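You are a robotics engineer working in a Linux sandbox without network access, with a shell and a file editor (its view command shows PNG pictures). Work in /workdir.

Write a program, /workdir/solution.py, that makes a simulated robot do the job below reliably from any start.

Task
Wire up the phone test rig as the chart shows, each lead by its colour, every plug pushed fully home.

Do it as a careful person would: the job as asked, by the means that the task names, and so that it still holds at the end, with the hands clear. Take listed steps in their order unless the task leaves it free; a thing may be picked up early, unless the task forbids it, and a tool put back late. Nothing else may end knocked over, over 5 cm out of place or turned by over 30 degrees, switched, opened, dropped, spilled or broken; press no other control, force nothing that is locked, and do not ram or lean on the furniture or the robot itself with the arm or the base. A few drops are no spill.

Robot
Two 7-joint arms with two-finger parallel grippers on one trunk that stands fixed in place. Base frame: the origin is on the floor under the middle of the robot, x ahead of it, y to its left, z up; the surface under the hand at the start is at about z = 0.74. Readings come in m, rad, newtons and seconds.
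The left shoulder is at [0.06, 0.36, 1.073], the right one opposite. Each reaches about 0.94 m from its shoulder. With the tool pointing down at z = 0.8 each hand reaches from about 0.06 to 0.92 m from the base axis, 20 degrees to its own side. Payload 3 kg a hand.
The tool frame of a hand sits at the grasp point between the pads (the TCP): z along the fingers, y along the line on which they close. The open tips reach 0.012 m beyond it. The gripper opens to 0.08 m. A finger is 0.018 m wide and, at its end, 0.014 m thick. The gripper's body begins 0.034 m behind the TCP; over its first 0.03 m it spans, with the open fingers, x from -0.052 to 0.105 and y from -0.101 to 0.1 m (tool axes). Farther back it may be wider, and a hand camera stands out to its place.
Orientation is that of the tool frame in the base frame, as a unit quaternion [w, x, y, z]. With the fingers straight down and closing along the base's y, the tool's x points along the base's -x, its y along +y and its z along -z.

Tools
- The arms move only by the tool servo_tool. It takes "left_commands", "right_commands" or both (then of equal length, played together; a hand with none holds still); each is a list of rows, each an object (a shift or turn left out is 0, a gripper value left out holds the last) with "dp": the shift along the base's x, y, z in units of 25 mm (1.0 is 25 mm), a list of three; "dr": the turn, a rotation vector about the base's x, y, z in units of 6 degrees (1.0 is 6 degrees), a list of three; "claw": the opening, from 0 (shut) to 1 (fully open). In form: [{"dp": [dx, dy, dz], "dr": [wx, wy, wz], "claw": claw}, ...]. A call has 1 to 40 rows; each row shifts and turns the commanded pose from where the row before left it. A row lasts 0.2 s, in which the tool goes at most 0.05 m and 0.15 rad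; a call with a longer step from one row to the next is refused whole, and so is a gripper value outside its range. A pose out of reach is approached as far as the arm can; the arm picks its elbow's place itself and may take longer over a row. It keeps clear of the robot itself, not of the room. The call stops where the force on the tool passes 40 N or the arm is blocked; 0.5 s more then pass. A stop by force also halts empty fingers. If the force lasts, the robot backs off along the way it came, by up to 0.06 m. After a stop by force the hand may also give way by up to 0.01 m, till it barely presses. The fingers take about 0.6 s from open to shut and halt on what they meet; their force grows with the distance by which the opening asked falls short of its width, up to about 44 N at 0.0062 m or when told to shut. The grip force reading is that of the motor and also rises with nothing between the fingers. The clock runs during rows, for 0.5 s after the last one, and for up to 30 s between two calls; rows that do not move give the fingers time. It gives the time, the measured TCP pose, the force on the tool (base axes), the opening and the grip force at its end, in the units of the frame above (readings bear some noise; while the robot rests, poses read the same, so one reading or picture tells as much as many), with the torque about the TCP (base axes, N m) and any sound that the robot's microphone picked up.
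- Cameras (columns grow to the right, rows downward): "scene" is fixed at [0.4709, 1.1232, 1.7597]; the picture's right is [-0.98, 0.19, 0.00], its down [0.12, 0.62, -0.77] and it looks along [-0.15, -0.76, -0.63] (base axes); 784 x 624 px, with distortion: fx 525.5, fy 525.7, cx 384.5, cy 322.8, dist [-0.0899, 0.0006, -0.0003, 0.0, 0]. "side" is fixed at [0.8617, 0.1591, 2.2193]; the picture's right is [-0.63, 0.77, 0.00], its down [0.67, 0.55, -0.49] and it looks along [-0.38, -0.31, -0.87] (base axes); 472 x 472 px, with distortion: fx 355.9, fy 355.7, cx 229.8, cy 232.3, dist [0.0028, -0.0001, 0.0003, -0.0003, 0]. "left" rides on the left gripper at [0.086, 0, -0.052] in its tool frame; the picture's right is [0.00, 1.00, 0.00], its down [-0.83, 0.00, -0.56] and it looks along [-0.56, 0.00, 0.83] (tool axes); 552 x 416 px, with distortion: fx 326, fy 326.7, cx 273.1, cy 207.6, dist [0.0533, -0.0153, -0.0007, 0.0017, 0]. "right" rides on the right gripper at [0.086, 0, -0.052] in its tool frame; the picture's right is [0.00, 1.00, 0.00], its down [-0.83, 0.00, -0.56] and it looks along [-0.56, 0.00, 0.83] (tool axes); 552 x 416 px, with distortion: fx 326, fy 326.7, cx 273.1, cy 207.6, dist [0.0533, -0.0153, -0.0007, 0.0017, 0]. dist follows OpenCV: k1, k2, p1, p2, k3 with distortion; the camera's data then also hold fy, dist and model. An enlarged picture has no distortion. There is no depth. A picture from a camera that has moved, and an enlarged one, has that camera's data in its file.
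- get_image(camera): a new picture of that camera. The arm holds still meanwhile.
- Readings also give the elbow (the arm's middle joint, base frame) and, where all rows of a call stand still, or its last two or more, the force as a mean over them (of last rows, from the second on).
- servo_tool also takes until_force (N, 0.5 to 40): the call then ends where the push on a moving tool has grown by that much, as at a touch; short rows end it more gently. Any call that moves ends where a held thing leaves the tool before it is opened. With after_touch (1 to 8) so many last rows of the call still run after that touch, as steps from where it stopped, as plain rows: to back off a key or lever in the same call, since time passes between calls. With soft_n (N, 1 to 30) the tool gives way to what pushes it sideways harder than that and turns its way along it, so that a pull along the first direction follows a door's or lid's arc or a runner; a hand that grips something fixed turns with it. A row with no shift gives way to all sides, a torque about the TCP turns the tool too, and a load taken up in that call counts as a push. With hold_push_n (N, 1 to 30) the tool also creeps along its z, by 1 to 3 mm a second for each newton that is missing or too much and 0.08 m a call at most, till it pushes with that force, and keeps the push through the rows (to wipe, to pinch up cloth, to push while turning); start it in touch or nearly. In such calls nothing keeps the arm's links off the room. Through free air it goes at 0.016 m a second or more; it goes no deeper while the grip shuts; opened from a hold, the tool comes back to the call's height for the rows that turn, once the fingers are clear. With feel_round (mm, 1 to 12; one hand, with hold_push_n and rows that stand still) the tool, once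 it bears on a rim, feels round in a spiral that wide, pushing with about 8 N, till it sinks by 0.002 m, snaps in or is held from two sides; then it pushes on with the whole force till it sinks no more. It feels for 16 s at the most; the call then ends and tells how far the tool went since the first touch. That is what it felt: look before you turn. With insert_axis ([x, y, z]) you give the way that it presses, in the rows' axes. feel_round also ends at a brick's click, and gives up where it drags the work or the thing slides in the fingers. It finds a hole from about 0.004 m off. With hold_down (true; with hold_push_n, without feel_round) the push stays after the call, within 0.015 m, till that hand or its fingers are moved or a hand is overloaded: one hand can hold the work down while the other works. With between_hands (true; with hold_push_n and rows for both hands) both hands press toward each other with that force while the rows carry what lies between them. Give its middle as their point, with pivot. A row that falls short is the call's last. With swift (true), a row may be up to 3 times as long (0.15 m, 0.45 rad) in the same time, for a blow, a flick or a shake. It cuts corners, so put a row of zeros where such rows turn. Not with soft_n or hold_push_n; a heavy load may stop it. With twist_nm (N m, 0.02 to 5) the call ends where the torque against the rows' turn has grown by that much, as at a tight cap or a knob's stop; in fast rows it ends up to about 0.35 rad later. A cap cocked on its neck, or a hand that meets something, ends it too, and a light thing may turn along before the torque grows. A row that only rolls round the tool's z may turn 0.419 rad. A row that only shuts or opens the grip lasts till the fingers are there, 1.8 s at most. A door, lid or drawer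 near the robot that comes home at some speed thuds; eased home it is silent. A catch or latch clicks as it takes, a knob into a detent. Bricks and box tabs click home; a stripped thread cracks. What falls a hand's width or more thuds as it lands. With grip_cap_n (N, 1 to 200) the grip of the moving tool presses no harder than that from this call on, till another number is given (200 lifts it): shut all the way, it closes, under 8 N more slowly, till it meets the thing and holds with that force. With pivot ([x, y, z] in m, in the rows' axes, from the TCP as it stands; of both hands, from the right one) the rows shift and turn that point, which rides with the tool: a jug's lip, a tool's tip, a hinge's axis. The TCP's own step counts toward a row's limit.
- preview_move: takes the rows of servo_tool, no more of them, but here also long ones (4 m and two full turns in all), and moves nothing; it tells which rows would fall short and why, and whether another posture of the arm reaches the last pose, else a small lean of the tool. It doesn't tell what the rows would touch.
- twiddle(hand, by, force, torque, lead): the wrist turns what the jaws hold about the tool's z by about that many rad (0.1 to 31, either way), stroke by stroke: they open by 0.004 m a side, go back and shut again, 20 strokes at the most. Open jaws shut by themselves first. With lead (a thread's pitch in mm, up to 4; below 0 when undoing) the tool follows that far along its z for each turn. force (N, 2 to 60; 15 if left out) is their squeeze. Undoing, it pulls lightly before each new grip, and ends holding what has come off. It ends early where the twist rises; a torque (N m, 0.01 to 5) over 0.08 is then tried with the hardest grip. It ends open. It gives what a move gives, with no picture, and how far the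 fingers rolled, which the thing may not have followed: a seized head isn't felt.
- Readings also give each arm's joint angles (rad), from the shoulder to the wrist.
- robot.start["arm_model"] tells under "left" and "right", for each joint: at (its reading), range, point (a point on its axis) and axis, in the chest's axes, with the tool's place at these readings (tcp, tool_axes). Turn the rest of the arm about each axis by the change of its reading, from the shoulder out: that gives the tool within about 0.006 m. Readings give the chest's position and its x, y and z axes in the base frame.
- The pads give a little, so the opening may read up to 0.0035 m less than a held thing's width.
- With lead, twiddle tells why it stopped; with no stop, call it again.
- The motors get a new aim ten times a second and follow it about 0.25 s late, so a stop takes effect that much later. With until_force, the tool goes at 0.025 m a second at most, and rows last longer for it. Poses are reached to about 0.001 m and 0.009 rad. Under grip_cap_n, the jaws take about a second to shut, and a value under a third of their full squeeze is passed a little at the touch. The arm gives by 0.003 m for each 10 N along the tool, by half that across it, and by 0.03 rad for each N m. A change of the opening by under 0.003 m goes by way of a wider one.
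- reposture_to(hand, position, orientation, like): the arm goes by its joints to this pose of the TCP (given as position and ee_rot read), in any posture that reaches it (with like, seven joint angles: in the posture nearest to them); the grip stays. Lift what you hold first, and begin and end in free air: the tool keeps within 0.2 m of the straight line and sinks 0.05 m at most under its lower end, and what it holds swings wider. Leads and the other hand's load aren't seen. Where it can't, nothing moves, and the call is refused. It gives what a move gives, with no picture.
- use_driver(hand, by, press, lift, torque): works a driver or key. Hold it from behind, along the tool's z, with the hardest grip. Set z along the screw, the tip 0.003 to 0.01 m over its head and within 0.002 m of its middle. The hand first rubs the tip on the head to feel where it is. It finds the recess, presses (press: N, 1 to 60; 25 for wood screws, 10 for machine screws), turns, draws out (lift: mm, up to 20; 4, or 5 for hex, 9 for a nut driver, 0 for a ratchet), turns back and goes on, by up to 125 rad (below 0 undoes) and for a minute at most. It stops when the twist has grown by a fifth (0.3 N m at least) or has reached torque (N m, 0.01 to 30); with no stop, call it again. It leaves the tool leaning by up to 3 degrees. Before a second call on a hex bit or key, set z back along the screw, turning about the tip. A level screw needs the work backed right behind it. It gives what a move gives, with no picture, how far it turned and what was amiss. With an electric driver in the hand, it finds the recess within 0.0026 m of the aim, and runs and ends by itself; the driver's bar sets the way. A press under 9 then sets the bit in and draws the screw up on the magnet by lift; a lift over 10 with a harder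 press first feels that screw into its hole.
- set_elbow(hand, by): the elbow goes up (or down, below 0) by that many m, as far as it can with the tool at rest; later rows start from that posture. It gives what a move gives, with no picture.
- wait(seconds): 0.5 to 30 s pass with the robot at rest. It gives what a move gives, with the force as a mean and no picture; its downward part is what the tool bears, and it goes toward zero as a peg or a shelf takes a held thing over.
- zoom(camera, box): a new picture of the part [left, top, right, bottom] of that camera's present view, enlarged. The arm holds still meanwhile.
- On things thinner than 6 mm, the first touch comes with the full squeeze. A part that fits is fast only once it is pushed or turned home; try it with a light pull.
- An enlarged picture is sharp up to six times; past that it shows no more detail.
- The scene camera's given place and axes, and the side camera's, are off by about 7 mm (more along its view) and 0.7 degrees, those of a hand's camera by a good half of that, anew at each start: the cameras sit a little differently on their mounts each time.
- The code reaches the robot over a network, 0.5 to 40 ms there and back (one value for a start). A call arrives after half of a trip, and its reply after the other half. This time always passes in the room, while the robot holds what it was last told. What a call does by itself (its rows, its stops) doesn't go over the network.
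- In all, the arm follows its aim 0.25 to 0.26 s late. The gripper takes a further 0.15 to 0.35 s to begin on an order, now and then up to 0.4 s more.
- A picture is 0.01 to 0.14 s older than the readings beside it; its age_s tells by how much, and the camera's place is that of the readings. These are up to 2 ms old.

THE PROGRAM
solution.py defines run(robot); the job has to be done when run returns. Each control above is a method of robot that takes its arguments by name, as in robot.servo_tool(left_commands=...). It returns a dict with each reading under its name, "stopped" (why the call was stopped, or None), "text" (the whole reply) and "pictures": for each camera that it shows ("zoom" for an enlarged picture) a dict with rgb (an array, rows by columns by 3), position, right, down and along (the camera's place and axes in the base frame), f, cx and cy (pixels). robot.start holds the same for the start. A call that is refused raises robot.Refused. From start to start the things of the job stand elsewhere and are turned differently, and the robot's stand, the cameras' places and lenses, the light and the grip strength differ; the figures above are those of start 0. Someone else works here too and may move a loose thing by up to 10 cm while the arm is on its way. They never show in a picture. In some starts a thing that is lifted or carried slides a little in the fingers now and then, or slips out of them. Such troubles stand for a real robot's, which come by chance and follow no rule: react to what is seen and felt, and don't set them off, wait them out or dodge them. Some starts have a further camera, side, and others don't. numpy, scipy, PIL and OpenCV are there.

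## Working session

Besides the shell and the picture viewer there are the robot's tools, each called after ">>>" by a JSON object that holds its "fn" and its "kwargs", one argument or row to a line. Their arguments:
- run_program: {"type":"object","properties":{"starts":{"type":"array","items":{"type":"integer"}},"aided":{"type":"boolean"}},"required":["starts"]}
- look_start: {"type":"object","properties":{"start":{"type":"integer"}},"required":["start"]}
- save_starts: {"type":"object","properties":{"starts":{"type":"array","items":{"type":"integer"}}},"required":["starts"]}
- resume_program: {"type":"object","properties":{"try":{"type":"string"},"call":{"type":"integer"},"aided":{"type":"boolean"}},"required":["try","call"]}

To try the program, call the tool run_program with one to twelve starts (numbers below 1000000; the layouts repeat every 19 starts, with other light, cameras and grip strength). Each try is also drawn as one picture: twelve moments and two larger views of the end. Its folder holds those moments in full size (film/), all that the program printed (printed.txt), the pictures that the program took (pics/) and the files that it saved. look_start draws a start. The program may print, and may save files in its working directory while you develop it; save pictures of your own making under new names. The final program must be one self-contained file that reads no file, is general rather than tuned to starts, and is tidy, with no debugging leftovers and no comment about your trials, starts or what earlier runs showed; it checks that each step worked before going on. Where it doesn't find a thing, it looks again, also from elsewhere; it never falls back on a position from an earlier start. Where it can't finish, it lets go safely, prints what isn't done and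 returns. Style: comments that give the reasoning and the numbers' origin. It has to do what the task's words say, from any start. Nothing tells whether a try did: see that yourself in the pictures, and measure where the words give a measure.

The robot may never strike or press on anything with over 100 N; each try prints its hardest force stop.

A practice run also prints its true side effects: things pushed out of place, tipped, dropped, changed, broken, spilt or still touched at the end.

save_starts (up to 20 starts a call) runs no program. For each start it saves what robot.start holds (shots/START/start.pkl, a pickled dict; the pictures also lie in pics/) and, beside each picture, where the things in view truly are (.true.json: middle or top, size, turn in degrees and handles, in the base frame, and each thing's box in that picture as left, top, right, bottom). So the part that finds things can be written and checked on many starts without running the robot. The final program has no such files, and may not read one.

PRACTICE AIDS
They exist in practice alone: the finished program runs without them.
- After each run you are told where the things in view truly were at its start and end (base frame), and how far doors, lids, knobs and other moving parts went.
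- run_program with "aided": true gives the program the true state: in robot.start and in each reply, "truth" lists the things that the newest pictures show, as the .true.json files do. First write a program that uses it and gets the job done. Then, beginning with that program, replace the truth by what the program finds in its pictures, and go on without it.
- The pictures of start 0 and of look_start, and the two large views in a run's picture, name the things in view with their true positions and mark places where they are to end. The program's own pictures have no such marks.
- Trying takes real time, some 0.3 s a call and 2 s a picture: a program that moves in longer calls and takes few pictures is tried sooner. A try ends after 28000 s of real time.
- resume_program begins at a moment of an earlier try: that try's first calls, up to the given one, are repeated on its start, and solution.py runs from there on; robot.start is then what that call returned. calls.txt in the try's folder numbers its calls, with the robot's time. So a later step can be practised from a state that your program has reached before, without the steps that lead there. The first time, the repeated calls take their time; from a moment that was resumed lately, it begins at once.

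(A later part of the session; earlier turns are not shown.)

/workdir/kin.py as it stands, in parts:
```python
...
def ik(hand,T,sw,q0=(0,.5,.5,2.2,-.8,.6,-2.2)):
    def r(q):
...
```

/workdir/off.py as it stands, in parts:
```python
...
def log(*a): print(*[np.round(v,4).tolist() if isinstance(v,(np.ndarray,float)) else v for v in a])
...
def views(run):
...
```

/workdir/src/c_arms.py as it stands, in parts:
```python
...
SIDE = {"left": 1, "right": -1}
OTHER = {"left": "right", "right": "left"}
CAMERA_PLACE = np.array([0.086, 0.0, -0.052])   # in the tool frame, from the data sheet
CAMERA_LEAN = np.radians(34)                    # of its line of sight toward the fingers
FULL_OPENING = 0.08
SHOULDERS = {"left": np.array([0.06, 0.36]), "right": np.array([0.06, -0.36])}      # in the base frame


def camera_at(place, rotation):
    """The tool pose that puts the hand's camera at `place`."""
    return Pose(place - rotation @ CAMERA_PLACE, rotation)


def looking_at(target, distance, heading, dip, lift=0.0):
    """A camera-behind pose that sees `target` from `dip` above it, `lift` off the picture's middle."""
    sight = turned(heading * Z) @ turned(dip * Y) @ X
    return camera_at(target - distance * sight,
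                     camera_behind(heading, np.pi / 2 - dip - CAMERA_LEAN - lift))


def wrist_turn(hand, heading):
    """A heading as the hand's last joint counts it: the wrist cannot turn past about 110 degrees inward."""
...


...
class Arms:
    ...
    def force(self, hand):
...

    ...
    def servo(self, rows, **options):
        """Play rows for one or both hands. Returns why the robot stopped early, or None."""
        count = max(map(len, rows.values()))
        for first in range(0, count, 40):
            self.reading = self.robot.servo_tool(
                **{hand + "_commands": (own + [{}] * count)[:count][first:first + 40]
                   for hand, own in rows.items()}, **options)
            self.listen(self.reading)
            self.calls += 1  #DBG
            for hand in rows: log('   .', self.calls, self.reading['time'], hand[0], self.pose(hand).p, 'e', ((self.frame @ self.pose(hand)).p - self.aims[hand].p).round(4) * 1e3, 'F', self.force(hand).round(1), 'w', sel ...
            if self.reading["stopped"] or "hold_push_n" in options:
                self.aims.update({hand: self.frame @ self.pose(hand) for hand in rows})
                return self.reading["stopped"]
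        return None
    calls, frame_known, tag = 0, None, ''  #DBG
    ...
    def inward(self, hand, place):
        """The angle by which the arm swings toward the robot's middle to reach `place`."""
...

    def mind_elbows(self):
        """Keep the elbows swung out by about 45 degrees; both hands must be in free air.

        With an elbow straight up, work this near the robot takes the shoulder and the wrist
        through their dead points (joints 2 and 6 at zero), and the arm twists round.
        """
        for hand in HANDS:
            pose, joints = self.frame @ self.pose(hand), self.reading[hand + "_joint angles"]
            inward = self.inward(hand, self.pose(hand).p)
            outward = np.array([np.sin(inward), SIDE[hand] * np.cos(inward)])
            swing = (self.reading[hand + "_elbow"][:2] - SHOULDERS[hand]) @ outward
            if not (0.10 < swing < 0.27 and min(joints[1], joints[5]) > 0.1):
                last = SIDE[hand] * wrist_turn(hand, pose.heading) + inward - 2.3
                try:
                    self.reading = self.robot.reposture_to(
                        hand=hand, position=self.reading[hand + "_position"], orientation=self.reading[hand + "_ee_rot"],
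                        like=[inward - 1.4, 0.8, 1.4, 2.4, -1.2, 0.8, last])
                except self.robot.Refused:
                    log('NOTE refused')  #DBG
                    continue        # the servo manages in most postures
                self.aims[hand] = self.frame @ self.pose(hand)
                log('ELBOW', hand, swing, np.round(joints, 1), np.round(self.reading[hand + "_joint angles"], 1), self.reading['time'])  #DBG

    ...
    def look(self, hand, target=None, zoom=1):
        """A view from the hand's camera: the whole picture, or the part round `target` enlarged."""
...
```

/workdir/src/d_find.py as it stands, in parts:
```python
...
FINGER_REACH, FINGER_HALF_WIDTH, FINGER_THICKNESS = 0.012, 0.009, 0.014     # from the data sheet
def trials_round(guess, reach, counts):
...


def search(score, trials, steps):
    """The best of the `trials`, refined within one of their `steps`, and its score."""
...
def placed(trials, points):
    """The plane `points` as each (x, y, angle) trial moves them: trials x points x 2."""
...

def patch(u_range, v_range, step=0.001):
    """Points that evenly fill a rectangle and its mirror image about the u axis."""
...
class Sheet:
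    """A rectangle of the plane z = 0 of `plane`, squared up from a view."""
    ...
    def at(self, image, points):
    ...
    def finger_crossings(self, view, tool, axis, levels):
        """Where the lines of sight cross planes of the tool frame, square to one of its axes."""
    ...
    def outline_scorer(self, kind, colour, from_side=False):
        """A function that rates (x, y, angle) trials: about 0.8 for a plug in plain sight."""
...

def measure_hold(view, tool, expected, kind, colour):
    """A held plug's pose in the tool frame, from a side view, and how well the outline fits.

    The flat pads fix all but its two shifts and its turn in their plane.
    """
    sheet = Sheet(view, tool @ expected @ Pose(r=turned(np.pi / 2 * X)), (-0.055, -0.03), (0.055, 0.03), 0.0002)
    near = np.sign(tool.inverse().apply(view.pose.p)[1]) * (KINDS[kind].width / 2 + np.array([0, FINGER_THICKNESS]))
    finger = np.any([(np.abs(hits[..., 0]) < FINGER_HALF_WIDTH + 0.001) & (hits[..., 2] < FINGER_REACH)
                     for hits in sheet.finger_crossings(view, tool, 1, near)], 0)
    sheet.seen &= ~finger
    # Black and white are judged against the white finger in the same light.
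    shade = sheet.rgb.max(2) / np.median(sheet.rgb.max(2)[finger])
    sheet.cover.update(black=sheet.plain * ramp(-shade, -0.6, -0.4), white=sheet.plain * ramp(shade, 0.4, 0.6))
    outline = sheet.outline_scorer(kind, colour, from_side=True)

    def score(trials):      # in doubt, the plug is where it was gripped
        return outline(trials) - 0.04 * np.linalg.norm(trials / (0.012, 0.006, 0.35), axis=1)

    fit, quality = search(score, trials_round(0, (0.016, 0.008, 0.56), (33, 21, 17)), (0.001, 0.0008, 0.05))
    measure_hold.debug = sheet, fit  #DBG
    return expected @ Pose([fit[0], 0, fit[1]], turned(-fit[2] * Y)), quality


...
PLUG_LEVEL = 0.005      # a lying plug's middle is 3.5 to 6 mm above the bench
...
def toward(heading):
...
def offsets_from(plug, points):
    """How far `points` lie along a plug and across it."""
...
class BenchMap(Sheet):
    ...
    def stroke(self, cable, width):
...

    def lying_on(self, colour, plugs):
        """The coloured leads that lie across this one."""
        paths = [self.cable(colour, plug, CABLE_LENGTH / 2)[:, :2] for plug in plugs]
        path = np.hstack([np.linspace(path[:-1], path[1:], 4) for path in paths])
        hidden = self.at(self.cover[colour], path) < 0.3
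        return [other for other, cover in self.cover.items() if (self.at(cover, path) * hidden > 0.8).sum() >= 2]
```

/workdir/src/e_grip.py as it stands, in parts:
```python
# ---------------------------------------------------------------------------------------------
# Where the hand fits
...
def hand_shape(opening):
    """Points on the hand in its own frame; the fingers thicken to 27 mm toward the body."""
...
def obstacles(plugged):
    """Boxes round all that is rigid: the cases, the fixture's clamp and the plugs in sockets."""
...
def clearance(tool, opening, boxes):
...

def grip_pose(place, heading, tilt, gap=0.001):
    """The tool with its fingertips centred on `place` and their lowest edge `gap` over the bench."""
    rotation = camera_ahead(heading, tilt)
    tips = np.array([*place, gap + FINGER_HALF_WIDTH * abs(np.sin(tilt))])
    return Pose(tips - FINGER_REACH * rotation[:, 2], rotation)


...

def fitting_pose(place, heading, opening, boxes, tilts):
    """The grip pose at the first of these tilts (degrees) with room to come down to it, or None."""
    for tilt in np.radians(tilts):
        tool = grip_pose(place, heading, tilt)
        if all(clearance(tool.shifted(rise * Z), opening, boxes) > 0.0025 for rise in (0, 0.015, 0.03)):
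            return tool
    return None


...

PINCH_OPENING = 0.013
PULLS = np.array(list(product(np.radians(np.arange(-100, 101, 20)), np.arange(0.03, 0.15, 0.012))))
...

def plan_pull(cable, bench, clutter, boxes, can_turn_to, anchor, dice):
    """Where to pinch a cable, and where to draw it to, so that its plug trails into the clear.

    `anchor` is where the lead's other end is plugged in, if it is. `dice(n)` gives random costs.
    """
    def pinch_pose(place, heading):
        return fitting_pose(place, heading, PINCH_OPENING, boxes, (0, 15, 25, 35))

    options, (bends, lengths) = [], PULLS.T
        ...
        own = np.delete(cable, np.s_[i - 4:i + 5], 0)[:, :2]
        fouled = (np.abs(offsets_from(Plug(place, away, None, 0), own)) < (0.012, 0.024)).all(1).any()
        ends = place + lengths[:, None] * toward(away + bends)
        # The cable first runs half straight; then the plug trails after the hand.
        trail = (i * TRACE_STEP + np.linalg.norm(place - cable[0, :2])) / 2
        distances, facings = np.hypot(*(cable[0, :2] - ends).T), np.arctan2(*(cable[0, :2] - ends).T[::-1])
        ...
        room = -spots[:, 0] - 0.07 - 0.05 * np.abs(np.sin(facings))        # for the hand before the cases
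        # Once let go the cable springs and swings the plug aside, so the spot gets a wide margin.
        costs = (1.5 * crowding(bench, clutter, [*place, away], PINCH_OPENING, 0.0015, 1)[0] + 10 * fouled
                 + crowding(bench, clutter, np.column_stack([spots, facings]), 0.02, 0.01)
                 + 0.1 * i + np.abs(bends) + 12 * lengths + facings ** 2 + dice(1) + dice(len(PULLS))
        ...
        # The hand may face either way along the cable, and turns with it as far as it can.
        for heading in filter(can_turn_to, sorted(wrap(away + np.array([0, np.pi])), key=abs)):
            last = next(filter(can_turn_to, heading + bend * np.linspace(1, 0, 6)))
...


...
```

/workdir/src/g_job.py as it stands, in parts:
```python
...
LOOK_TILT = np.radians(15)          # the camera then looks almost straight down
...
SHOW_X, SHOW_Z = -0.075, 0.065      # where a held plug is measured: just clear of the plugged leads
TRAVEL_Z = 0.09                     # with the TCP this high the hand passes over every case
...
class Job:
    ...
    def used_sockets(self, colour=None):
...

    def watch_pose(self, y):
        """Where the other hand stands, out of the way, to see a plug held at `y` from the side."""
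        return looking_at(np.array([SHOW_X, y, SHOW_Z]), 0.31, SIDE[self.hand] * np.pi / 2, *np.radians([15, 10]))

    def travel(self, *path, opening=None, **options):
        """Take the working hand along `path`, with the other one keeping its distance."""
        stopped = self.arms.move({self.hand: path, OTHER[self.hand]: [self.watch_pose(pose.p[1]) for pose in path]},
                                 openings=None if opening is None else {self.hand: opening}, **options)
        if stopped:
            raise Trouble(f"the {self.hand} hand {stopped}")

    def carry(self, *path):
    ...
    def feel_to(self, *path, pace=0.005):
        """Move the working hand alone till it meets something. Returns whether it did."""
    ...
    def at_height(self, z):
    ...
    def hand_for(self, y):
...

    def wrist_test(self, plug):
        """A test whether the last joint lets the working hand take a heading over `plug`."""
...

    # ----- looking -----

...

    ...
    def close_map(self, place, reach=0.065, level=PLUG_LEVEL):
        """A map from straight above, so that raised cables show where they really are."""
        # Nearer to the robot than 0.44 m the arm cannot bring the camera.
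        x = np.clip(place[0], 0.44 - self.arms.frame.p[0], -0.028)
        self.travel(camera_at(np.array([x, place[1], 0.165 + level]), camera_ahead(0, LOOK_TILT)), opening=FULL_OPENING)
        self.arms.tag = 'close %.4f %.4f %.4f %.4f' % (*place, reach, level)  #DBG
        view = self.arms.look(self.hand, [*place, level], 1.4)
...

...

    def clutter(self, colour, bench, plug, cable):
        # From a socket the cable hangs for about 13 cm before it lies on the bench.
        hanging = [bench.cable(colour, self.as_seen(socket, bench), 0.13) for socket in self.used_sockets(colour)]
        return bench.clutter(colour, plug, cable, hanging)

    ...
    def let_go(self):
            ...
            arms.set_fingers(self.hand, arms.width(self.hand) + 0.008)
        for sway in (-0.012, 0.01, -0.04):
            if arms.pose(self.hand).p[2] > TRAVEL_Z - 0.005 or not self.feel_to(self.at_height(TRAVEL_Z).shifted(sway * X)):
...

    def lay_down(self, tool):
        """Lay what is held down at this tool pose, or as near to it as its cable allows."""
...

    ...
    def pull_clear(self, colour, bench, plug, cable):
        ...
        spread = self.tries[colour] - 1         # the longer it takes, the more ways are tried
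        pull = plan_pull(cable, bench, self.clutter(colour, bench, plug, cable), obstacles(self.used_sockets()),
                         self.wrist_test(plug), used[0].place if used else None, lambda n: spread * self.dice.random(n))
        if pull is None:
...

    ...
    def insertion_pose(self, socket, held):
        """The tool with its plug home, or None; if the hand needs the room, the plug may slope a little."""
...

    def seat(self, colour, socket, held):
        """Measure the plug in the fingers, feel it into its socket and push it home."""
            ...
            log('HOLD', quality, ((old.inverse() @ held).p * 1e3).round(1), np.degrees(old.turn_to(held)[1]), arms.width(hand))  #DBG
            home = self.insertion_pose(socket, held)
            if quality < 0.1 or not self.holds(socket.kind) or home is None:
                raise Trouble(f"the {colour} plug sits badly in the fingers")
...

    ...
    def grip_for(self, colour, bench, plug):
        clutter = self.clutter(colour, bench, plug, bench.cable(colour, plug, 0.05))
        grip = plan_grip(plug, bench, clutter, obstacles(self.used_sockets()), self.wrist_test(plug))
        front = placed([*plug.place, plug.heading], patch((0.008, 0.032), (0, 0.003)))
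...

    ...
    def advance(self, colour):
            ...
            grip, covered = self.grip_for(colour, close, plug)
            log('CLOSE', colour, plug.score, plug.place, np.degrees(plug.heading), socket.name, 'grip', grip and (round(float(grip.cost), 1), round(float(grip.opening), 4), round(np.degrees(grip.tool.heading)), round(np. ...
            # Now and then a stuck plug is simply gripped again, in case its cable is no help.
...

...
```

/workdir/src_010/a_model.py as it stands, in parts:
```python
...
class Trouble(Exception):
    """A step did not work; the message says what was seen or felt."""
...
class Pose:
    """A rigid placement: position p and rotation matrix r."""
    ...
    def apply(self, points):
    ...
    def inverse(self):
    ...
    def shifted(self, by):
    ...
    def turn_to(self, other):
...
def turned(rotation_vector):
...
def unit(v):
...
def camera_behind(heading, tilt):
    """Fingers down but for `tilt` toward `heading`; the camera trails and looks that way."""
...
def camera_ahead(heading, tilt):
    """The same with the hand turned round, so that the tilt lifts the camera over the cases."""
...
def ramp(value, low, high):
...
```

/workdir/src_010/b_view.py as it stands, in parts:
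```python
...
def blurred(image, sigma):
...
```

>>> {"fn": "resume_program", "kwargs": {
  "try": "012_start2",
  "call": 519
}}

```text
start 2: the program ran to its end; ended at 1367 s after 82 calls; force stops 12, the hardest at 52 N; side effects: none; picture: runs/013_start2/film.png
truly, at the start (base frame, m): black test lead middle [0.451, 0.348, 0.742]; black plug middle [0.571, 0.314, 0.745], turned -116.0 degrees; black plug middle [0.552, 0.276, 0.745], turned -116.0 degrees; red test lead middle [0.492, 0.264, 0.742]; red plug middle [0.609, 0.224, 0.745], turned -119.0 degrees; red plug middle [0.589, 0.187, 0.745], turned -119.0 degrees; yellow test lead middle [0.547, 0.089, 0.742]; yellow plug middle [0.666, 0.126, 0.745], turned -83.0 degrees; yellow plug middle [0.672, 0.085, 0.745], turned -83.0 degrees; green test lead middle [0.481, -0.049, 0.745]; green plug middle [0.576, 0.035, 0.746], turned -57.0 degrees; green plug middle [0.594, -0.004, 0.746], turned -57.0 degrees; blue test lead middle [0.54, -0.056, 0.743]; blue plug middle [0.663, -0.057, 0.746], turned -100.0 degrees; blue plug middle [0.656, -0.098, 0.746], turned -99.0 degrees; pink test lead middle [0.485, -0.162, 0.742]
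truly, at the end (base frame, m): black test lead middle [0.592, 0.185, 0.753]; black plug middle [0.697, 0.294, 0.776], turned -90.0 degrees; black plug middle [0.689, 0.042, 0.747], turned -128.0 degrees; red test lead middle [0.559, 0.239, 0.751]; red plug middle [0.641, 0.341, 0.749], turned -54.0 degrees; red plug middle [0.702, 0.183, 0.776], turned -90.0 degrees; yellow test lead middle [0.547, 0.086, 0.742]; yellow plug middle [0.665, 0.126, 0.745], turned -79.0 degrees; yellow plug middle [0.672, 0.085, 0.745], turned -84.0 degrees; green test lead middle [0.546, -0.121, 0.747]; green plug middle [0.556, 0.0, 0.745], turned -10.0 degrees; green plug middle [0.567, 0.0, 0.745], turned -10.0 degrees; blue test lead middle [0.597, -0.148, 0.754]; blue plug middle [0.701, -0.223, 0.775], turned -91.0 degrees; blue plug middle [0.7, -0.079, 0.776], turned -89.0 degrees; pink test lead middle [0.485, -0.163, 0.742]

out 0.0:-0.1  -0.7:0.1  -0.7:-1.3  -2.2:-0.2  -2.2:1.0  -3.1:0.6  -4.5:0.6  -4.5:-0.2  -5.4:0.2  -6.0:-0.4  -6.7:0.7  -6.7:-0.7  
in -6.7:0.0  -6.7:0.5  -5.8:0.2  -5.0:1.1  -5.0:0.2  -4.0:1.1  -2.8:-0.6  -2.3:0.7  -2.3:0.5  -1.0:0.5  0.1:0.7  0.2:0.1  1.3:0.4  2.2:-3.0  2.2:-7.9  
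out 2.1:-1.1  1.3:0.1  0.4:0.5  -0.4:0.5  -0.4:-0.3  -1.3:0.4  -2.6:-0.2  -2.6:0.0  -3.2:0.0  -4.1:0.2  -4.9:0.4  -5.6:-0.7  -6.3:0.1  -7.3:0.9  -7.3:0.3  
far -14.8:-0.1  -8.1:-0.4  
in -6.7:-0.6  -6.0:-0.4  -6.0:0.2  -4.8:0.0  -4.8:0.7  -3.5:-0.6  -3.5:-0.9  -2.6:-0.6  -1.6:-0.6  -1.7:0.1  -0.7:-0.1  0.6:-0.2  0.6:0.5  1.5:0.8  2.0:-4.0  
out 1.9:-1.5  1.2:-0.2  0.6:0.0  -0.2:-0.7  -0.2:-0.6  -1.5:0.3  -1.6:-0.2  -2.7:-0.7  -2.7:-0.1  -4.3:0.5  -4.3:-0.4  -5.6:-0.1  -6.4:0.2  
push 2.2:-2.4 S time: 1356.4
left_position: [0.7031, -0.0182, 0.8122]
left_ee_rot: [-0.168, 0.984, 0.046, -0.036]
left_contact_force: [-2.4, 1.0, 0.3]
left_torque: [-0.05, -0.01, -0.04]
left_width: 0.0001
left_grip_force: 20.5
left_joint angles: [0.438, 1.276, 0.391, 0.693, -0.593, 1.51, -2.309]
left_elbow: [0.3418, 0.1926, 1.0933]
right_position: [0.6647, -0.4143, 0.8427]
right_ee_rot: [0.096, 0.982, -0.02, 0.16
2.2:-1.7  
out 2.2:-1.7  1.0:0.7  1.1:-1.1  -0.2:-0.5  -0.2:-0.4  
 None | time: 1366.5
left_position: [0.6975, -0.0175, 0.9241]
left_ee_rot: [-0.168, 0.984, 0.047, -0.036]
left_contact_force: [-0.2, -0.3, 0.3]
left_torque: [0.01, -0.06, -0.03]
left_width: 0.02
left_grip_force: 0.1
left_joint angles: [0.428, 1.093, 0.407, 0.745, -0.564, 1.641, -2.327]
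left_elbow: [0.3315, 0.2014, 1.1532]
right_position: [0.6633, -0.4143, 0.8652]
right_ee_rot: [0.094, 0.981, -0.02, 0.167]
right_contact_force: [-0.3, -0.1, 0.0]
right_torque: [0.05, 0.0, -0.02]
right_width: 0.0801
right_g ['stopped', 'text', 'time', 'left_position', 'left_ee_rot', 'left_contact_force', 'left_torque', 'left_width', 'left_grip_force', 'left_joint angles', 'left_elbow', 'right_position', 'right_ee_rot', 'right_contact_force', 'right_torque', 'right_width', 'right_grip_force', 'right_joint angles', 'right_elbow', 'right hand out of reach, approached as far as the arm can', "left joints allow a turn about the tool's z of", "right joints allow a turn about the tool's z of", 'chest position', 'chest axes', 'stops so far', 'pictures']
```

```bash
cd /workdir && cp -r src src_012 && python3 - <<'E'
import re
def sub(f,a,b,n=1):
    s=open(f).read(); assert s.count(a)>=1,(f,a); assert n==0 or s.count(a)==n,(f,a,s.count(a)); open(f,'w').write(s.replace(a,b))
# ---- arms
f='src/c_arms.py'
sub(f,'''SHOULDERS = {"left": np.array([0.06, 0.36]), "right": np.array([0.06, -0.36])}      # in the base frame
''','''SHOULDERS = {"left": np.array([0.06, 0.36]), "right": np.array([0.06, -0.36])}      # in the base frame
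# From the arm model: the wrist is 0.207 m behind the TCP. Nearer to the shoulder than the least
# span the arm folds onto itself, and at the greatest it is almost straight.
WRIST = np.array([0.0, 0.0, -0.207])
LEAST_SPAN, GREATEST_SPAN = 0.335, 0.75
''')
sub(f,'''def looking_at(target, distance, heading, dip, lift=0.0):
    """A camera-behind pose that sees `target` from `dip` above it, `lift` off the picture's middle."""
    sight = turned(heading * Z) @ turned(dip * Y) @ X
    return camera_at(target - distance * sight,
                     camera_behind(heading, np.pi / 2 - dip - CAMERA_LEAN - lift))
''','''def looking_at(target, distance, heading, dip, lift=0.0, roll=0.0):
    """A camera-behind pose that sees `target` from `dip` above it, `lift` off the picture's middle."""
    sight = turned(heading * Z) @ turned(dip * Y) @ X
    return camera_at(target - distance * sight,
                     turned(roll * sight) @ camera_behind(heading, np.pi / 2 - dip - CAMERA_LEAN - lift))
''')
sub(f,'''            if self.reading["stopped"] or "hold_push_n" in options:
                self.aims.update({hand: self.frame @ self.pose(hand) for hand in rows})
                return self.reading["stopped"]
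''','''            stopped = self.reading["stopped"] or ("out of reach" if "out of reach" in self.reading["text"] else None)
            if stopped or "hold_push_n" in options:
                if not self.reading["stopped"] and stopped: log('NOTE out of reach')  #DBG
                self.aims.update({hand: self.frame @ self.pose(hand) for hand in rows})
                return stopped
''')
sub(f,'''    def mind_elbows(self):''','''    def span(self, hand, pose):
        """How far the wrist is from the shoulder, seen from above, with the tool at `pose`."""
        return np.linalg.norm((self.frame @ pose).apply(WRIST)[:2] - SHOULDERS[hand])

    def mind_elbows(self):''')
# ---- find
f='src/d_find.py'
s=open(f).read()
a=s.index('def measure_hold('); b=s.index('# ------',a)
s=s[:a]+'''def side_scorer(view, tool, expected, kind, colour):
    """A function that rates a held plug's shifts and turn from `expected`, by a side view."""
    sheet = Sheet(view, tool @ expected @ Pose(r=turned(np.pi / 2 * X)), (-0.055, -0.03), (0.055, 0.03), 0.0002)
    near = np.sign(tool.inverse().apply(view.pose.p)[1]) * (KINDS[kind].width / 2 + np.array([0, FINGER_THICKNESS]))
    finger = np.any([(np.abs(hits[..., 0]) < FINGER_HALF_WIDTH + 0.001) & (hits[..., 2] < FINGER_REACH)
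                     for hits in sheet.finger_crossings(view, tool, 1, near)], 0)
    sheet.seen &= ~finger
    # Black and white are judged against the white finger in the same light.
    shade = sheet.rgb.max(2) / np.median(sheet.rgb.max(2)[finger])
    sheet.cover.update(black=sheet.plain * ramp(-shade, -0.6, -0.4), white=sheet.plain * ramp(shade, 0.4, 0.6))
    side_scorer.sheet = sheet  #DBG
    return sheet.outline_scorer(kind, colour, from_side=True)


def measure_hold(scorers, expected):
    """A held plug's pose in the tool frame, and how well its outline fits the side views.

    The flat pads fix all but its two shifts and its turn in their plane.
    """
    tips = expected.inverse().apply((FINGER_REACH - 0.001) * Z + np.outer((-1, 0, 1), FINGER_HALF_WIDTH * X))[:, ::2]

    def score(trials):
        # In doubt the plug is where it was gripped, and it cannot hang more than 3 mm below the tips.
        lowest = placed(trials * (0, 0, -1), tips)[..., 1].min(1) - trials[:, 1] * np.cos(trials[:, 2]) + trials[:, 0] * np.sin(trials[:, 2])
        return (np.mean([scorer(trials) for scorer in scorers], 0) - 0.2 * ramp(lowest, 0.003, 0.006)
                - 0.04 * np.linalg.norm(trials / (0.012, 0.006, 0.35), axis=1))

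    fit, quality = search(score, trials_round(0, (0.016, 0.008, 0.56), (33, 21, 17)), (0.001, 0.0008, 0.05))
    measure_hold.fit = fit  #DBG
    return expected @ Pose([fit[0], 0, fit[1]], turned(-fit[2] * Y)), quality


'''+s[b:]
a=s.index('    def clutter('); b=s.index('    def lying_on(')
s=s[:a]+'''    def clutter(self, colour, plug, cable, hanging, plugged):
        """Three maps of what is in the way of taking `plug`: anything at all, what stands higher
        than a lying cable, and the leads of the `plugged` colours, which cannot give way.

        `hanging` is the path from this lead's seated plug, which no colour tells from `plug`.
        """
        itself = (np.abs(offsets_from(plug, self.points) - (0.004, 0)) < (0.028, KINDS[plug.kind].width / 2 + 0.0025)).all(-1)
        # The plug's own shadow passes for black and its metal tip for white.
        doubtful, own = {colour, "black", "white"}, itself | self.stroke(cable, 0.009)
        covers = {other: cover * ~own if other in doubtful else cover for other, cover in self.cover.items()}
        cores = ramp(blurred(np.max(list(covers.values()), 0), 0.003 / self.step), 0.68, 0.78)
        for path in hanging:
            covers[colour] = np.maximum(covers[colour], itself & self.stroke(path, 0.004))
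        things, moored = (np.max([cover * (other in some) for other, cover in covers.items()], 0) for some in (COLOURS, plugged))
        bodies = things * cv2.dilate(cores, np.ones((int(0.009 / self.step),) * 2))
        # From its socket a cable sinks to the bench within 13 cm; till then it shows out of place.
        raised = ramp(self.points[..., 0], -0.13, -0.05)
        scale = self.eye[2] / (self.eye[2] - (SOCKET_Z - PLUG_LEVEL) * raised[..., None])
        hung = raised * self.at(moored, self.eye[:2] + scale * (self.points - self.eye[:2]))
        return np.dstack([things + 0.15 * ~self.seen, 2.5 * bodies + hung,
                          cv2.dilate(moored, np.ones((int(0.015 / self.step),) * 2))]).astype(np.float32)

'''+s[b:]
open(f,'w').write(s)
# ---- grip
f='src/e_grip.py'
s=open(f).read()
a=s.index('def fitting_pose('); b=s.index('PINCH_OPENING =')
s=s[:a]+'''class Workspace:
    """The poses that one hand can take over the bench near `place`, clear of the `boxes`."""

    def __init__(self, arms, hand, place, boxes, least_span):
        self.arms, self.hand, self.boxes, self.least_span = arms, hand, boxes, least_span
        # From the arm's joint ranges, with the elbow out: the farther inward it reaches, the more.
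        self.inward_turn = min(np.radians(58) + 1.2 * arms.inward(hand, [*place, 0]), 1.7)

    def turns_to(self, heading):
        return -self.inward_turn <= SIDE[self.hand] * wrist_turn(self.hand, heading) <= np.pi

    def grip_pose(self, place, heading, opening, tilts, gap=LOW_GAP):
        """The grip pose at the first of these tilts (degrees) with room to come down to it, or None."""
        for tilt in np.radians(tilts):
            tool = grip_pose(place, heading, tilt, gap)
            if self.arms.span(self.hand, tool) > self.least_span and all(
                    clearance(tool.shifted(rise * Z), opening, self.boxes) > 0.0025 for rise in (0, 0.015, 0.03)):
                return tool
        return None


def crowding(bench, clutter, spots, opening, margin=0.0, at_edge=0.05, lying=1.0):
    """How much is in the way of the fingers at these (x, y, heading) spots.

    A lying cable that comes between the fingers is caught there and counts about 10 times
    `lying`; under a finger's outer edge it counts `at_edge` times that. A finger cannot get
    past what stands higher.
    """
    reach = opening / 2 + FINGER_THICKNESS + 0.001
    points = patch((-0.011 - margin, 0.011 + margin), (0, reach + margin), 0.001 + margin / 10)
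    weights = lying * np.interp(np.abs(points[:, 1]), (opening / 2 + margin, reach + margin), (1, at_edge))
    things, high, _ = np.moveaxis(bench.at(clutter, placed(spots, points)), -1, 0)
    return (things * weights + high).mean(1) * 130


Grip = namedtuple("Grip", "cost tool opening facing")       # facing: the plug's heading once gripped


def plan_grip(plug, bench, clutter, space):
    """The best way to take a plug by its body, or None."""
    options, width = [], KINDS[plug.kind].width
    for skew, back, room, turn in product(np.radians([0, 10, -10, 20, -20, 32, -32]),
                                          (0.002, -0.002, 0.006, 0.010), (0.0045, 0.0025), (0, np.pi)):
        facing, place = plug.heading + skew, plug.place - back * toward(plug.heading)
        # The hand is turned round only where the wrist cannot follow the plug.
        if space.turns_to(facing + turn) and not (turn and space.turns_to(facing)):
            # The closing pads turn a skewed plug straight, if they have room for its corners.
            opening = width + 2 * room + 0.02 * abs(np.sin(skew))
            cost = 4 * abs(skew) + 150 * abs(back - 0.002) + 250 * (0.0045 - room) + 0.5 * turn
            # Held a little higher, the fingers close over a cable alongside, but not over one across.
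            across = bench.at(clutter, placed([*place, plug.heading], patch((-0.016, 0.016), (0, width / 2 - 0.001))))
            for gap, lying, extra in ((LOW_GAP, 1, 0), (HIGH_GAP, 0.15, 2 + 100 * across[..., 0].mean())):
                options.append((cost + extra + crowding(bench, clutter, [*place, facing], opening, lying=lying)[0],
                                place, facing, opening, turn, gap))
    for cost, place, facing, opening, turn, gap in sorted(options, key=lambda option: option[0]):
        # A tilt of 20 degrees carries the camera over the tallest case with some to spare.
        if tool := space.grip_pose(place, facing + turn, opening, (0,) if turn else (20, 28, 35, 10, 0, -10, -20), gap):
            plan_grip.gap = gap  #DBG
            return Grip(cost, tool, opening, facing)
    return None


'''+s[b:]
open(f,'w').write(s)
sub(f,'''def grip_pose(place, heading, tilt, gap=0.001):''','''LOW_GAP, HIGH_GAP = 0.001, 0.0042       # under the fingertips; a cable is 3.5 mm thick


def grip_pose(place, heading, tilt, gap=LOW_GAP):''')
sub(f,'def plan_pull(cable, bench, clutter, boxes, can_turn_to, anchor, dice):','def plan_pull(cable, bench, clutter, space, anchor, dice):')
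sub(f,'return fitting_pose(place, heading, PINCH_OPENING, boxes, (0, 15, 25, 35))','return space.grip_pose(place, heading, PINCH_OPENING, (0, 15, 25, 35, -10, -20))')
sub(f,'filter(can_turn_to,','filter(space.turns_to,',2)
sub(f,'''        # Once let go the cable springs''','''        # On their way the fingers would hook any plugged lead that they cross.
        hooked = bench.at(clutter, np.linspace(place, ends, 15))[..., 2].max(0)
        # Once let go the cable springs''')
sub(f,'[0] + 10 * fouled\n','[0] + 10 * fouled + 7 * hooked\n')
# ---- job
f='src/g_job.py'
s=open(f).read()
a=s.index('    def watch_pose('); b=s.index('    def travel(')
s=s[:a]+'''    def watch_pose(self, y):
        """Where the other hand stands, out of the way, to see a plug held at `y` from the side."""
        side = SIDE[self.hand]
        target = np.array([SHOW_X, side * min(side * y, max(side * socket.place[1] for socket in SOCKETS)), SHOW_Z])
        for effort in np.linspace(0, 1, 11):    # at a long stretch it keeps farther off and leans back
            pose = looking_at(target, 0.31 + 0.1 * effort, side * np.pi / 2, *np.radians([15, 10, -40 * side * effort]))
            if self.arms.span(OTHER[self.hand], pose) < GREATEST_SPAN:
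                break
        return pose

'''+s[b:]
a=s.index('    def wrist_test('); b=s.index('    # ----- looking')
s=s[:a]+'''    def workspace(self, colour, plug):
        # If nothing else helps, the arm may fold a little more tightly.
        return Workspace(self.arms, self.hand, plug.place, obstacles(self.used_sockets()),
                         LEAST_SPAN - 0.003 * self.tries[colour])

'''+s[b:]
a=s.index('        # Nearer to the robot than 0.44'); b=s.index("        self.arms.tag = 'close")
s=s[:a]+'''        foot = np.array([min(place[0], -0.028), place[1], level])
        for lean in np.radians(range(0, 30, 4)):        # close to the robot it has to lean away
            pose = Pose(foot, turned(lean * Y)) @ camera_at(0.165 * Z, camera_ahead(0, LOOK_TILT))
            if self.arms.span(self.hand, pose) > LEAST_SPAN + 0.015:
                break
        self.travel(pose, opening=FULL_OPENING)
        self.arms.mind_elbows()
'''+s[b:]
a=s.index('        for sway in (-0.012'); b=s.index('    def lay_down(')
s=s[:a]+'''        for sway in (-0.012, 0.0, 0.01, -0.03):
            tug = arms.force(self.hand) * (1, 1, 0)
            if np.linalg.norm(tug) > 2.5:       # well over the noise: a taut cable, which needs slack
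                log('NOTE slack')  #DBG
                slack = arms.pose(self.hand).shifted(0.03 * unit(tug))
                slack.p[0] = min(slack.p[0], max(arms.pose(self.hand).p[0], SHOW_X))
                self.feel_to(slack)
            if arms.pose(self.hand).p[2] > TRAVEL_Z - 0.005 or not self.feel_to(self.at_height(TRAVEL_Z).shifted(sway * X)):
                return
            log('NOTE caught while rising')  #DBG
            self.feel_to(arms.pose(self.hand).shifted(-0.005 * Z))

'''+s[b:]
a=s.index('    def seat('); b=s.index('            home = self.insertion_pose(socket, held)\n            if quality')
s=s[:a]+'''    def measure(self, colour, socket, expected):
        """Show the held plug to the other hand. Returns how it sits in the fingers, and how surely."""
        arms, scorers = self.arms, []
        for z in (SHOW_Z, SHOW_Z + 0.035):
            self.carry(Pose([SHOW_X, socket.place[1], z]) @ expected.inverse())
            arms.tag = 'side %s %s %s' % (colour, socket.kind, ' '.join('%.5f' % v for v in np.r_[expected.p, Rotation.from_matrix(expected.r).as_rotvec()]))  #DBG
            view = arms.look(OTHER[self.hand], (arms.pose(self.hand) @ expected).p, 3)
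            scorers.append(side_scorer(view, arms.pose(self.hand), expected, socket.kind, colour))
            held, quality = measure_hold(scorers, expected)
            log('HOLD', quality, ((expected.inverse() @ held).p * 1e3).round(1), np.degrees(expected.turn_to(held)[1]), arms.width(self.hand))  #DBG
            # A surprising result may come from the cables behind it, so then that background is changed.
            if quality > 0.25 and np.linalg.norm(held.p - expected.p) < 0.004 and np.linalg.norm(held.turn_to(expected)) < 0.08:
                break
        return held, quality

    def seat(self, colour, socket, held):
        """Feel the held plug into its socket and push it home."""
        arms, hand = self.arms, self.hand
        for _ in range(3):
            held, quality = self.measure(colour, socket, held)
'''+s[b:]
open(f,'w').write(s)
sub(f,'return bench.clutter(colour, plug, cable, hanging)','return bench.clutter(colour, plug, cable, hanging, set(self.plugged.values()))')
sub(f,'''self.clutter(colour, bench, plug, cable), obstacles(self.used_sockets()),
                         self.wrist_test(plug), used[0]''','''self.clutter(colour, bench, plug, cable), self.workspace(colour, plug),
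                         used[0]''')
sub(f,'plan_grip(plug, bench, clutter, obstacles(self.used_sockets()), self.wrist_test(plug))','plan_grip(plug, bench, clutter, self.workspace(colour, plug))')
sub(f,"round(np.degrees(np.arccos(-grip.tool.r[2, 2])))), covered)","round(np.degrees(np.arccos(-grip.tool.r[2, 2])))), covered, 'HIGH' if grip and plan_grip.gap > LOW_GAP else '')")
sub(f,'''raise Trouble(f"the {self.hand} hand {stopped}")''','''raise Trouble(f"a move of the {self.hand} hand ended early: {stopped}")''')
E
cat t10.py; cat > t19.py <<'E'
from kin import *
class R: start={'left_ee_rot':[0,0,1,0],'right_ee_rot':[0,0,1,0],'left_position':[0,0,0],'right_position':[0,0,0]}
j=Job(R)
for fx,fy in ((.7625,.244),(.7625,.444),(.7125,.244),(.6125,.244),(.6125,.444)):
  j.arms.frame=Pose([fx,fy,.74])
  for y in (0.06,-0.1,-.3,-.6,-.772,-.87):
    j.hand=j.hand_for(y); o=OTHER[j.hand]; p=j.watch_pose(y); T=j.arms.frame@p
    q,c=ik(o,T,45,(0,.8,1,1.5,-.5,.7,-1.2 if o=='left' else -.4))
    low=p.apply(hand_shape(.02))
    print(fx,fy,y,o,'span %.2f'%j.arms.span(o,p),'dist %.2f'%abs(p.apply(CAMERA_PLACE)[1]-y),q.round(1),'%.0e'%c,'clear %.3f lowest %.3f'%(clearance(p,.08,obstacles(SOCKETS)),low[:,2].min()))
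E
python3 t19.py
```

```text
from off import *
import time,types
# t10.py run_start:t ... : re-plan the attempt that began at or after t on its last overview
def state(run,t):
    L=open(f'runs/{run}/log.txt').read().splitlines(); V=views(run); idx=[i for i,l in enumerate(L) if l.startswith('VIEW')]
    i0=[i for i,l in enumerate(L) if l.startswith('=====') and float(l.split()[3])>=t][0]
    i1=([i for i,l in enumerate(L) if l.startswith('=====') and i>i0]+[len(L)])[0]
    job=Job.__new__(Job); job.wiring={c:[SOCKETS[i] for i in p] for c,p in WIRING.items()}; job.plugged={}
    owner={s.name:c for c,ss in job.wiring.items() for s in ss}
    for l in L[:i0]:
        if l.startswith('INSERT') and 'snap' in l: n=' '.join(l.split()[1:3]); job.plugged[n]=owner[n]
    job.arms=Arms.__new__(Arms); job.arms.frame=Pose(json.loads(re.findall(r'\[.*?\]',[l for l in L if l.startswith('FRAME')][0])[0]))
    c=L[i0].split()[1]; job.tries=Counter({c:1}); job.dice=np.random.default_rng(0)
    l=[v for i,v in zip(idx,V) if i0<i<i1 and v.tag=='over'][-1]; job.hand=l.hand
    v=l.get(); return job,c,BenchMap(v,v.tool,0.08,(-0.15,v.pose.p[1]),0.22,0.001)
if __name__=='__main__':
  ims=[];t0=time.time()
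  for spec in sys.argv[1:]:
    run,*ts=spec.split(':')
    for t in ts:
      job,c,m=state(run,float(t)); f=job.loose_plugs(m,c); im=draw(m,f); g=pl=None
      if f:
        p,s=job.choose(c,m,f); cab=m.cable(c,p,0.31); g,_=job.grip_for(c,m,p); u=job.used_sockets(c)
        for q in topx(m,cab[:,:2]): cv2.circle(im,tuple(int(x) for x in q),1,(255,255,255),-1)
        pl=plan_pull(cab,m,job.clutter(c,m,p,cab),obstacles(job.used_sockets()),job.wrist_test(p),u[0].place if u else None,lambda n:np.zeros(n))
        if pl:
            a,b,d=[tuple(int(x) for x in topx(m,q[:2])) for q in (pl.start.p,pl.end.p,pl.spot)]
            cv2.arrowedLine(im,a,b,(255,0,255),1); cv2.circle(im,d,5,(255,0,255),1)
        cv2.circle(im,tuple(int(x) for x in topx(m,s.place[:2]-(0.005,0))),4,(0,255,0),2)
      cv2.putText(im,'%s %s %s grip %s pull %s'%(run[4:],t,c,g and (round(float(g.cost),1),round(np.degrees(g.tool.heading))),pl and round(pl.cost,1)),(2,320),0,.4,(255,255,0),1)
      ims.append(im[:,20:420])
  print((time.time()-t0)/len(ims))
  save('v/a.png',tile(ims,4))
0.7625 0.244 0.06 right span 0.69 dist 0.36 [-0.2  1.1  1.   1.6 -0.5  0.6 -0.9] 6e-21 clear 0.037 lowest 0.130
0.7625 0.244 -0.1 right span 0.66 dist 0.30 [-0.5  1.   1.   1.8 -0.4  0.6 -1. ] 2e-30 clear 0.060 lowest 0.130
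0.7625 0.244 -0.3 left span 0.64 dist 0.30 [-0.7  1.   1.   1.9 -0.4  0.7 -1.2] 1e-21 clear 0.034 lowest 0.130
0.7625 0.244 -0.6 left span 0.75 dist 0.30 [ 0.1  1.2  0.9  1.2 -0.5  0.7 -0.9] 8e-21 clear 0.060 lowest 0.130
0.7625 0.244 -0.772 left span 0.75 dist 0.37 [ 0.3  1.3  0.8  1.1 -0.9  0.5 -0.7] 1e-29 clear 0.081 lowest 0.131
0.7625 0.244 -0.87 left span 0.75 dist 0.47 [ 0.3  1.3  0.8  1.1 -0.9  0.5 -0.7] 1e-29 clear 0.081 lowest 0.131
0.7625 0.444 0.06 right span 0.74 dist 0.40 [ 0.2  1.2  0.9  1.2 -0.7  0.5 -0.8] 2e-21 clear 0.058 lowest 0.134
0.7625 0.444 -0.1 right span 0.74 dist 0.30 [ 0.   1.2  0.9  1.3 -0.5  0.7 -0.9] 1e-22 clear 0.060 lowest 0.130
0.7625 0.444 -0.3 right span 0.66 dist 0.30 [-0.5  1.   1.   1.8 -0.4  0.6 -1. ] 2e-30 clear 0.060 lowest 0.130
0.7625 0.444 -0.6 left span 0.66 dist 0.30 [-0.5  1.   1.   1.7 -0.4  0.6 -1. ] 5e-28 clear 0.060 lowest 0.130
0.7625 0.444 -0.772 left span 0.73 dist 0.30 [-0.   1.1  0.9  1.3 -0.5  0.7 -0.9] 1e-27 clear 0.060 lowest 0.130
0.7625 0.444 -0.87 left span 0.73 dist 0.40 [-0.   1.1  0.9  1.3 -0.5  0.7 -0.9] 1e-27 clear 0.060 lowest 0.130
0.7125 0.244 0.06 right span 0.65 dist 0.36 [-0.3  1.   1.   1.8 -0.5  0.5 -0.8] 1e-30 clear 0.037 lowest 0.130
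0.7125 0.244 -0.1 right span 0.61 dist 0.30 [-0.6  0.9  1.1  2.  -0.5  0.5 -1. ] 2e-26 clear 0.060 lowest 0.130
0.7125 0.244 -0.3 left span 0.59 dist 0.30 [-0.8  0.9  1.1  2.1 -0.5  0.6 -1.1] 7e-19 clear 0.034 lowest 0.130
0.7125 0.244 -0.6 left span 0.71 dist 0.30 [-0.   1.1  0.9  1.5 -0.5  0.6 -0.7] 7e-20 clear 0.060 lowest 0.130
0.7125 0.244 -0.772 left span 0.74 dist 0.35 [ 0.3  1.2  0.8  1.1 -0.9  0.5 -0.6] 8e-21 clear 0.079 lowest 0.134
0.7125 0.244 -0.87 left span 0.74 dist 0.45 [ 0.3  1.2  0.8  1.1 -0.9  0.5 -0.6] 8e-21 clear 0.079 lowest 0.134
0.6125 0.244 0.06 right span 0.56 dist 0.36 [-0.5  0.9  1.1  2.1 -0.8  0.4 -0.6] 2e-24 clear 0.037 lowest 0.130
0.6125 0.244 -0.1 right span 0.52 dist 0.30 [-0.8  0.9  1.2  2.3 -0.7  0.4 -0.7] 4e-20 clear 0.060 lowest 0.130
0.6125 0.244 -0.3 left span 0.49 dist 0.30 [-1.   0.8  1.2  2.4 -0.6  0.4 -1. ] 4e-28 clear 0.034 lowest 0.130
0.6125 0.244 -0.6 left span 0.63 dist 0.30 [-0.1  1.   1.   1.8 -0.8  0.4 -0.4] 7e-29 clear 0.060 lowest 0.130
0.6125 0.244 -0.772 left span 0.74 dist 0.31 [ 0.4  1.2  0.9  1.2 -0.7  0.6 -0.4] 2e-22 clear 0.065 lowest 0.131
0.6125 0.244 -0.87 left span 0.74 dist 0.41 [ 0.4  1.2  0.9  1.2 -0.7  0.6 -0.4] 2e-22 clear 0.065 lowest 0.131
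0.6125 0.444 0.06 right span 0.69 dist 0.36 [ 0.1  1.1  0.9  1.5 -0.7  0.5 -0.4] 1e-20 clear 0.037 lowest 0.130
0.6125 0.444 -0.1 right span 0.62 dist 0.30 [-0.2  1.   1.   1.9 -0.8  0.4 -0.4] 2e-30 clear 0.060 lowest 0.130
0.6125 0.444 -0.3 right span 0.52 dist 0.30 [-0.8  0.9  1.2  2.3 -0.7  0.4 -0.7] 4e-20 clear 0.060 lowest 0.130
0.6125 0.444 -0.6 left span 0.52 dist 0.30 [-0.7  0.9  1.2  2.3 -0.7  0.4 -0.7] 1e-19 clear 0.060 lowest 0.130
0.6125 0.444 -0.772 left span 0.61 dist 0.30 [-0.2  1.   1.   1.9 -0.8  0.4 -0.5] 1e-27 clear 0.060 lowest 0.130
0.6125 0.444 -0.87 left span 0.61 dist 0.40 [-0.2  1.   1.   1.9 -0.8  0.4 -0.5] 1e-27 clear 0.060 lowest 0.130
```

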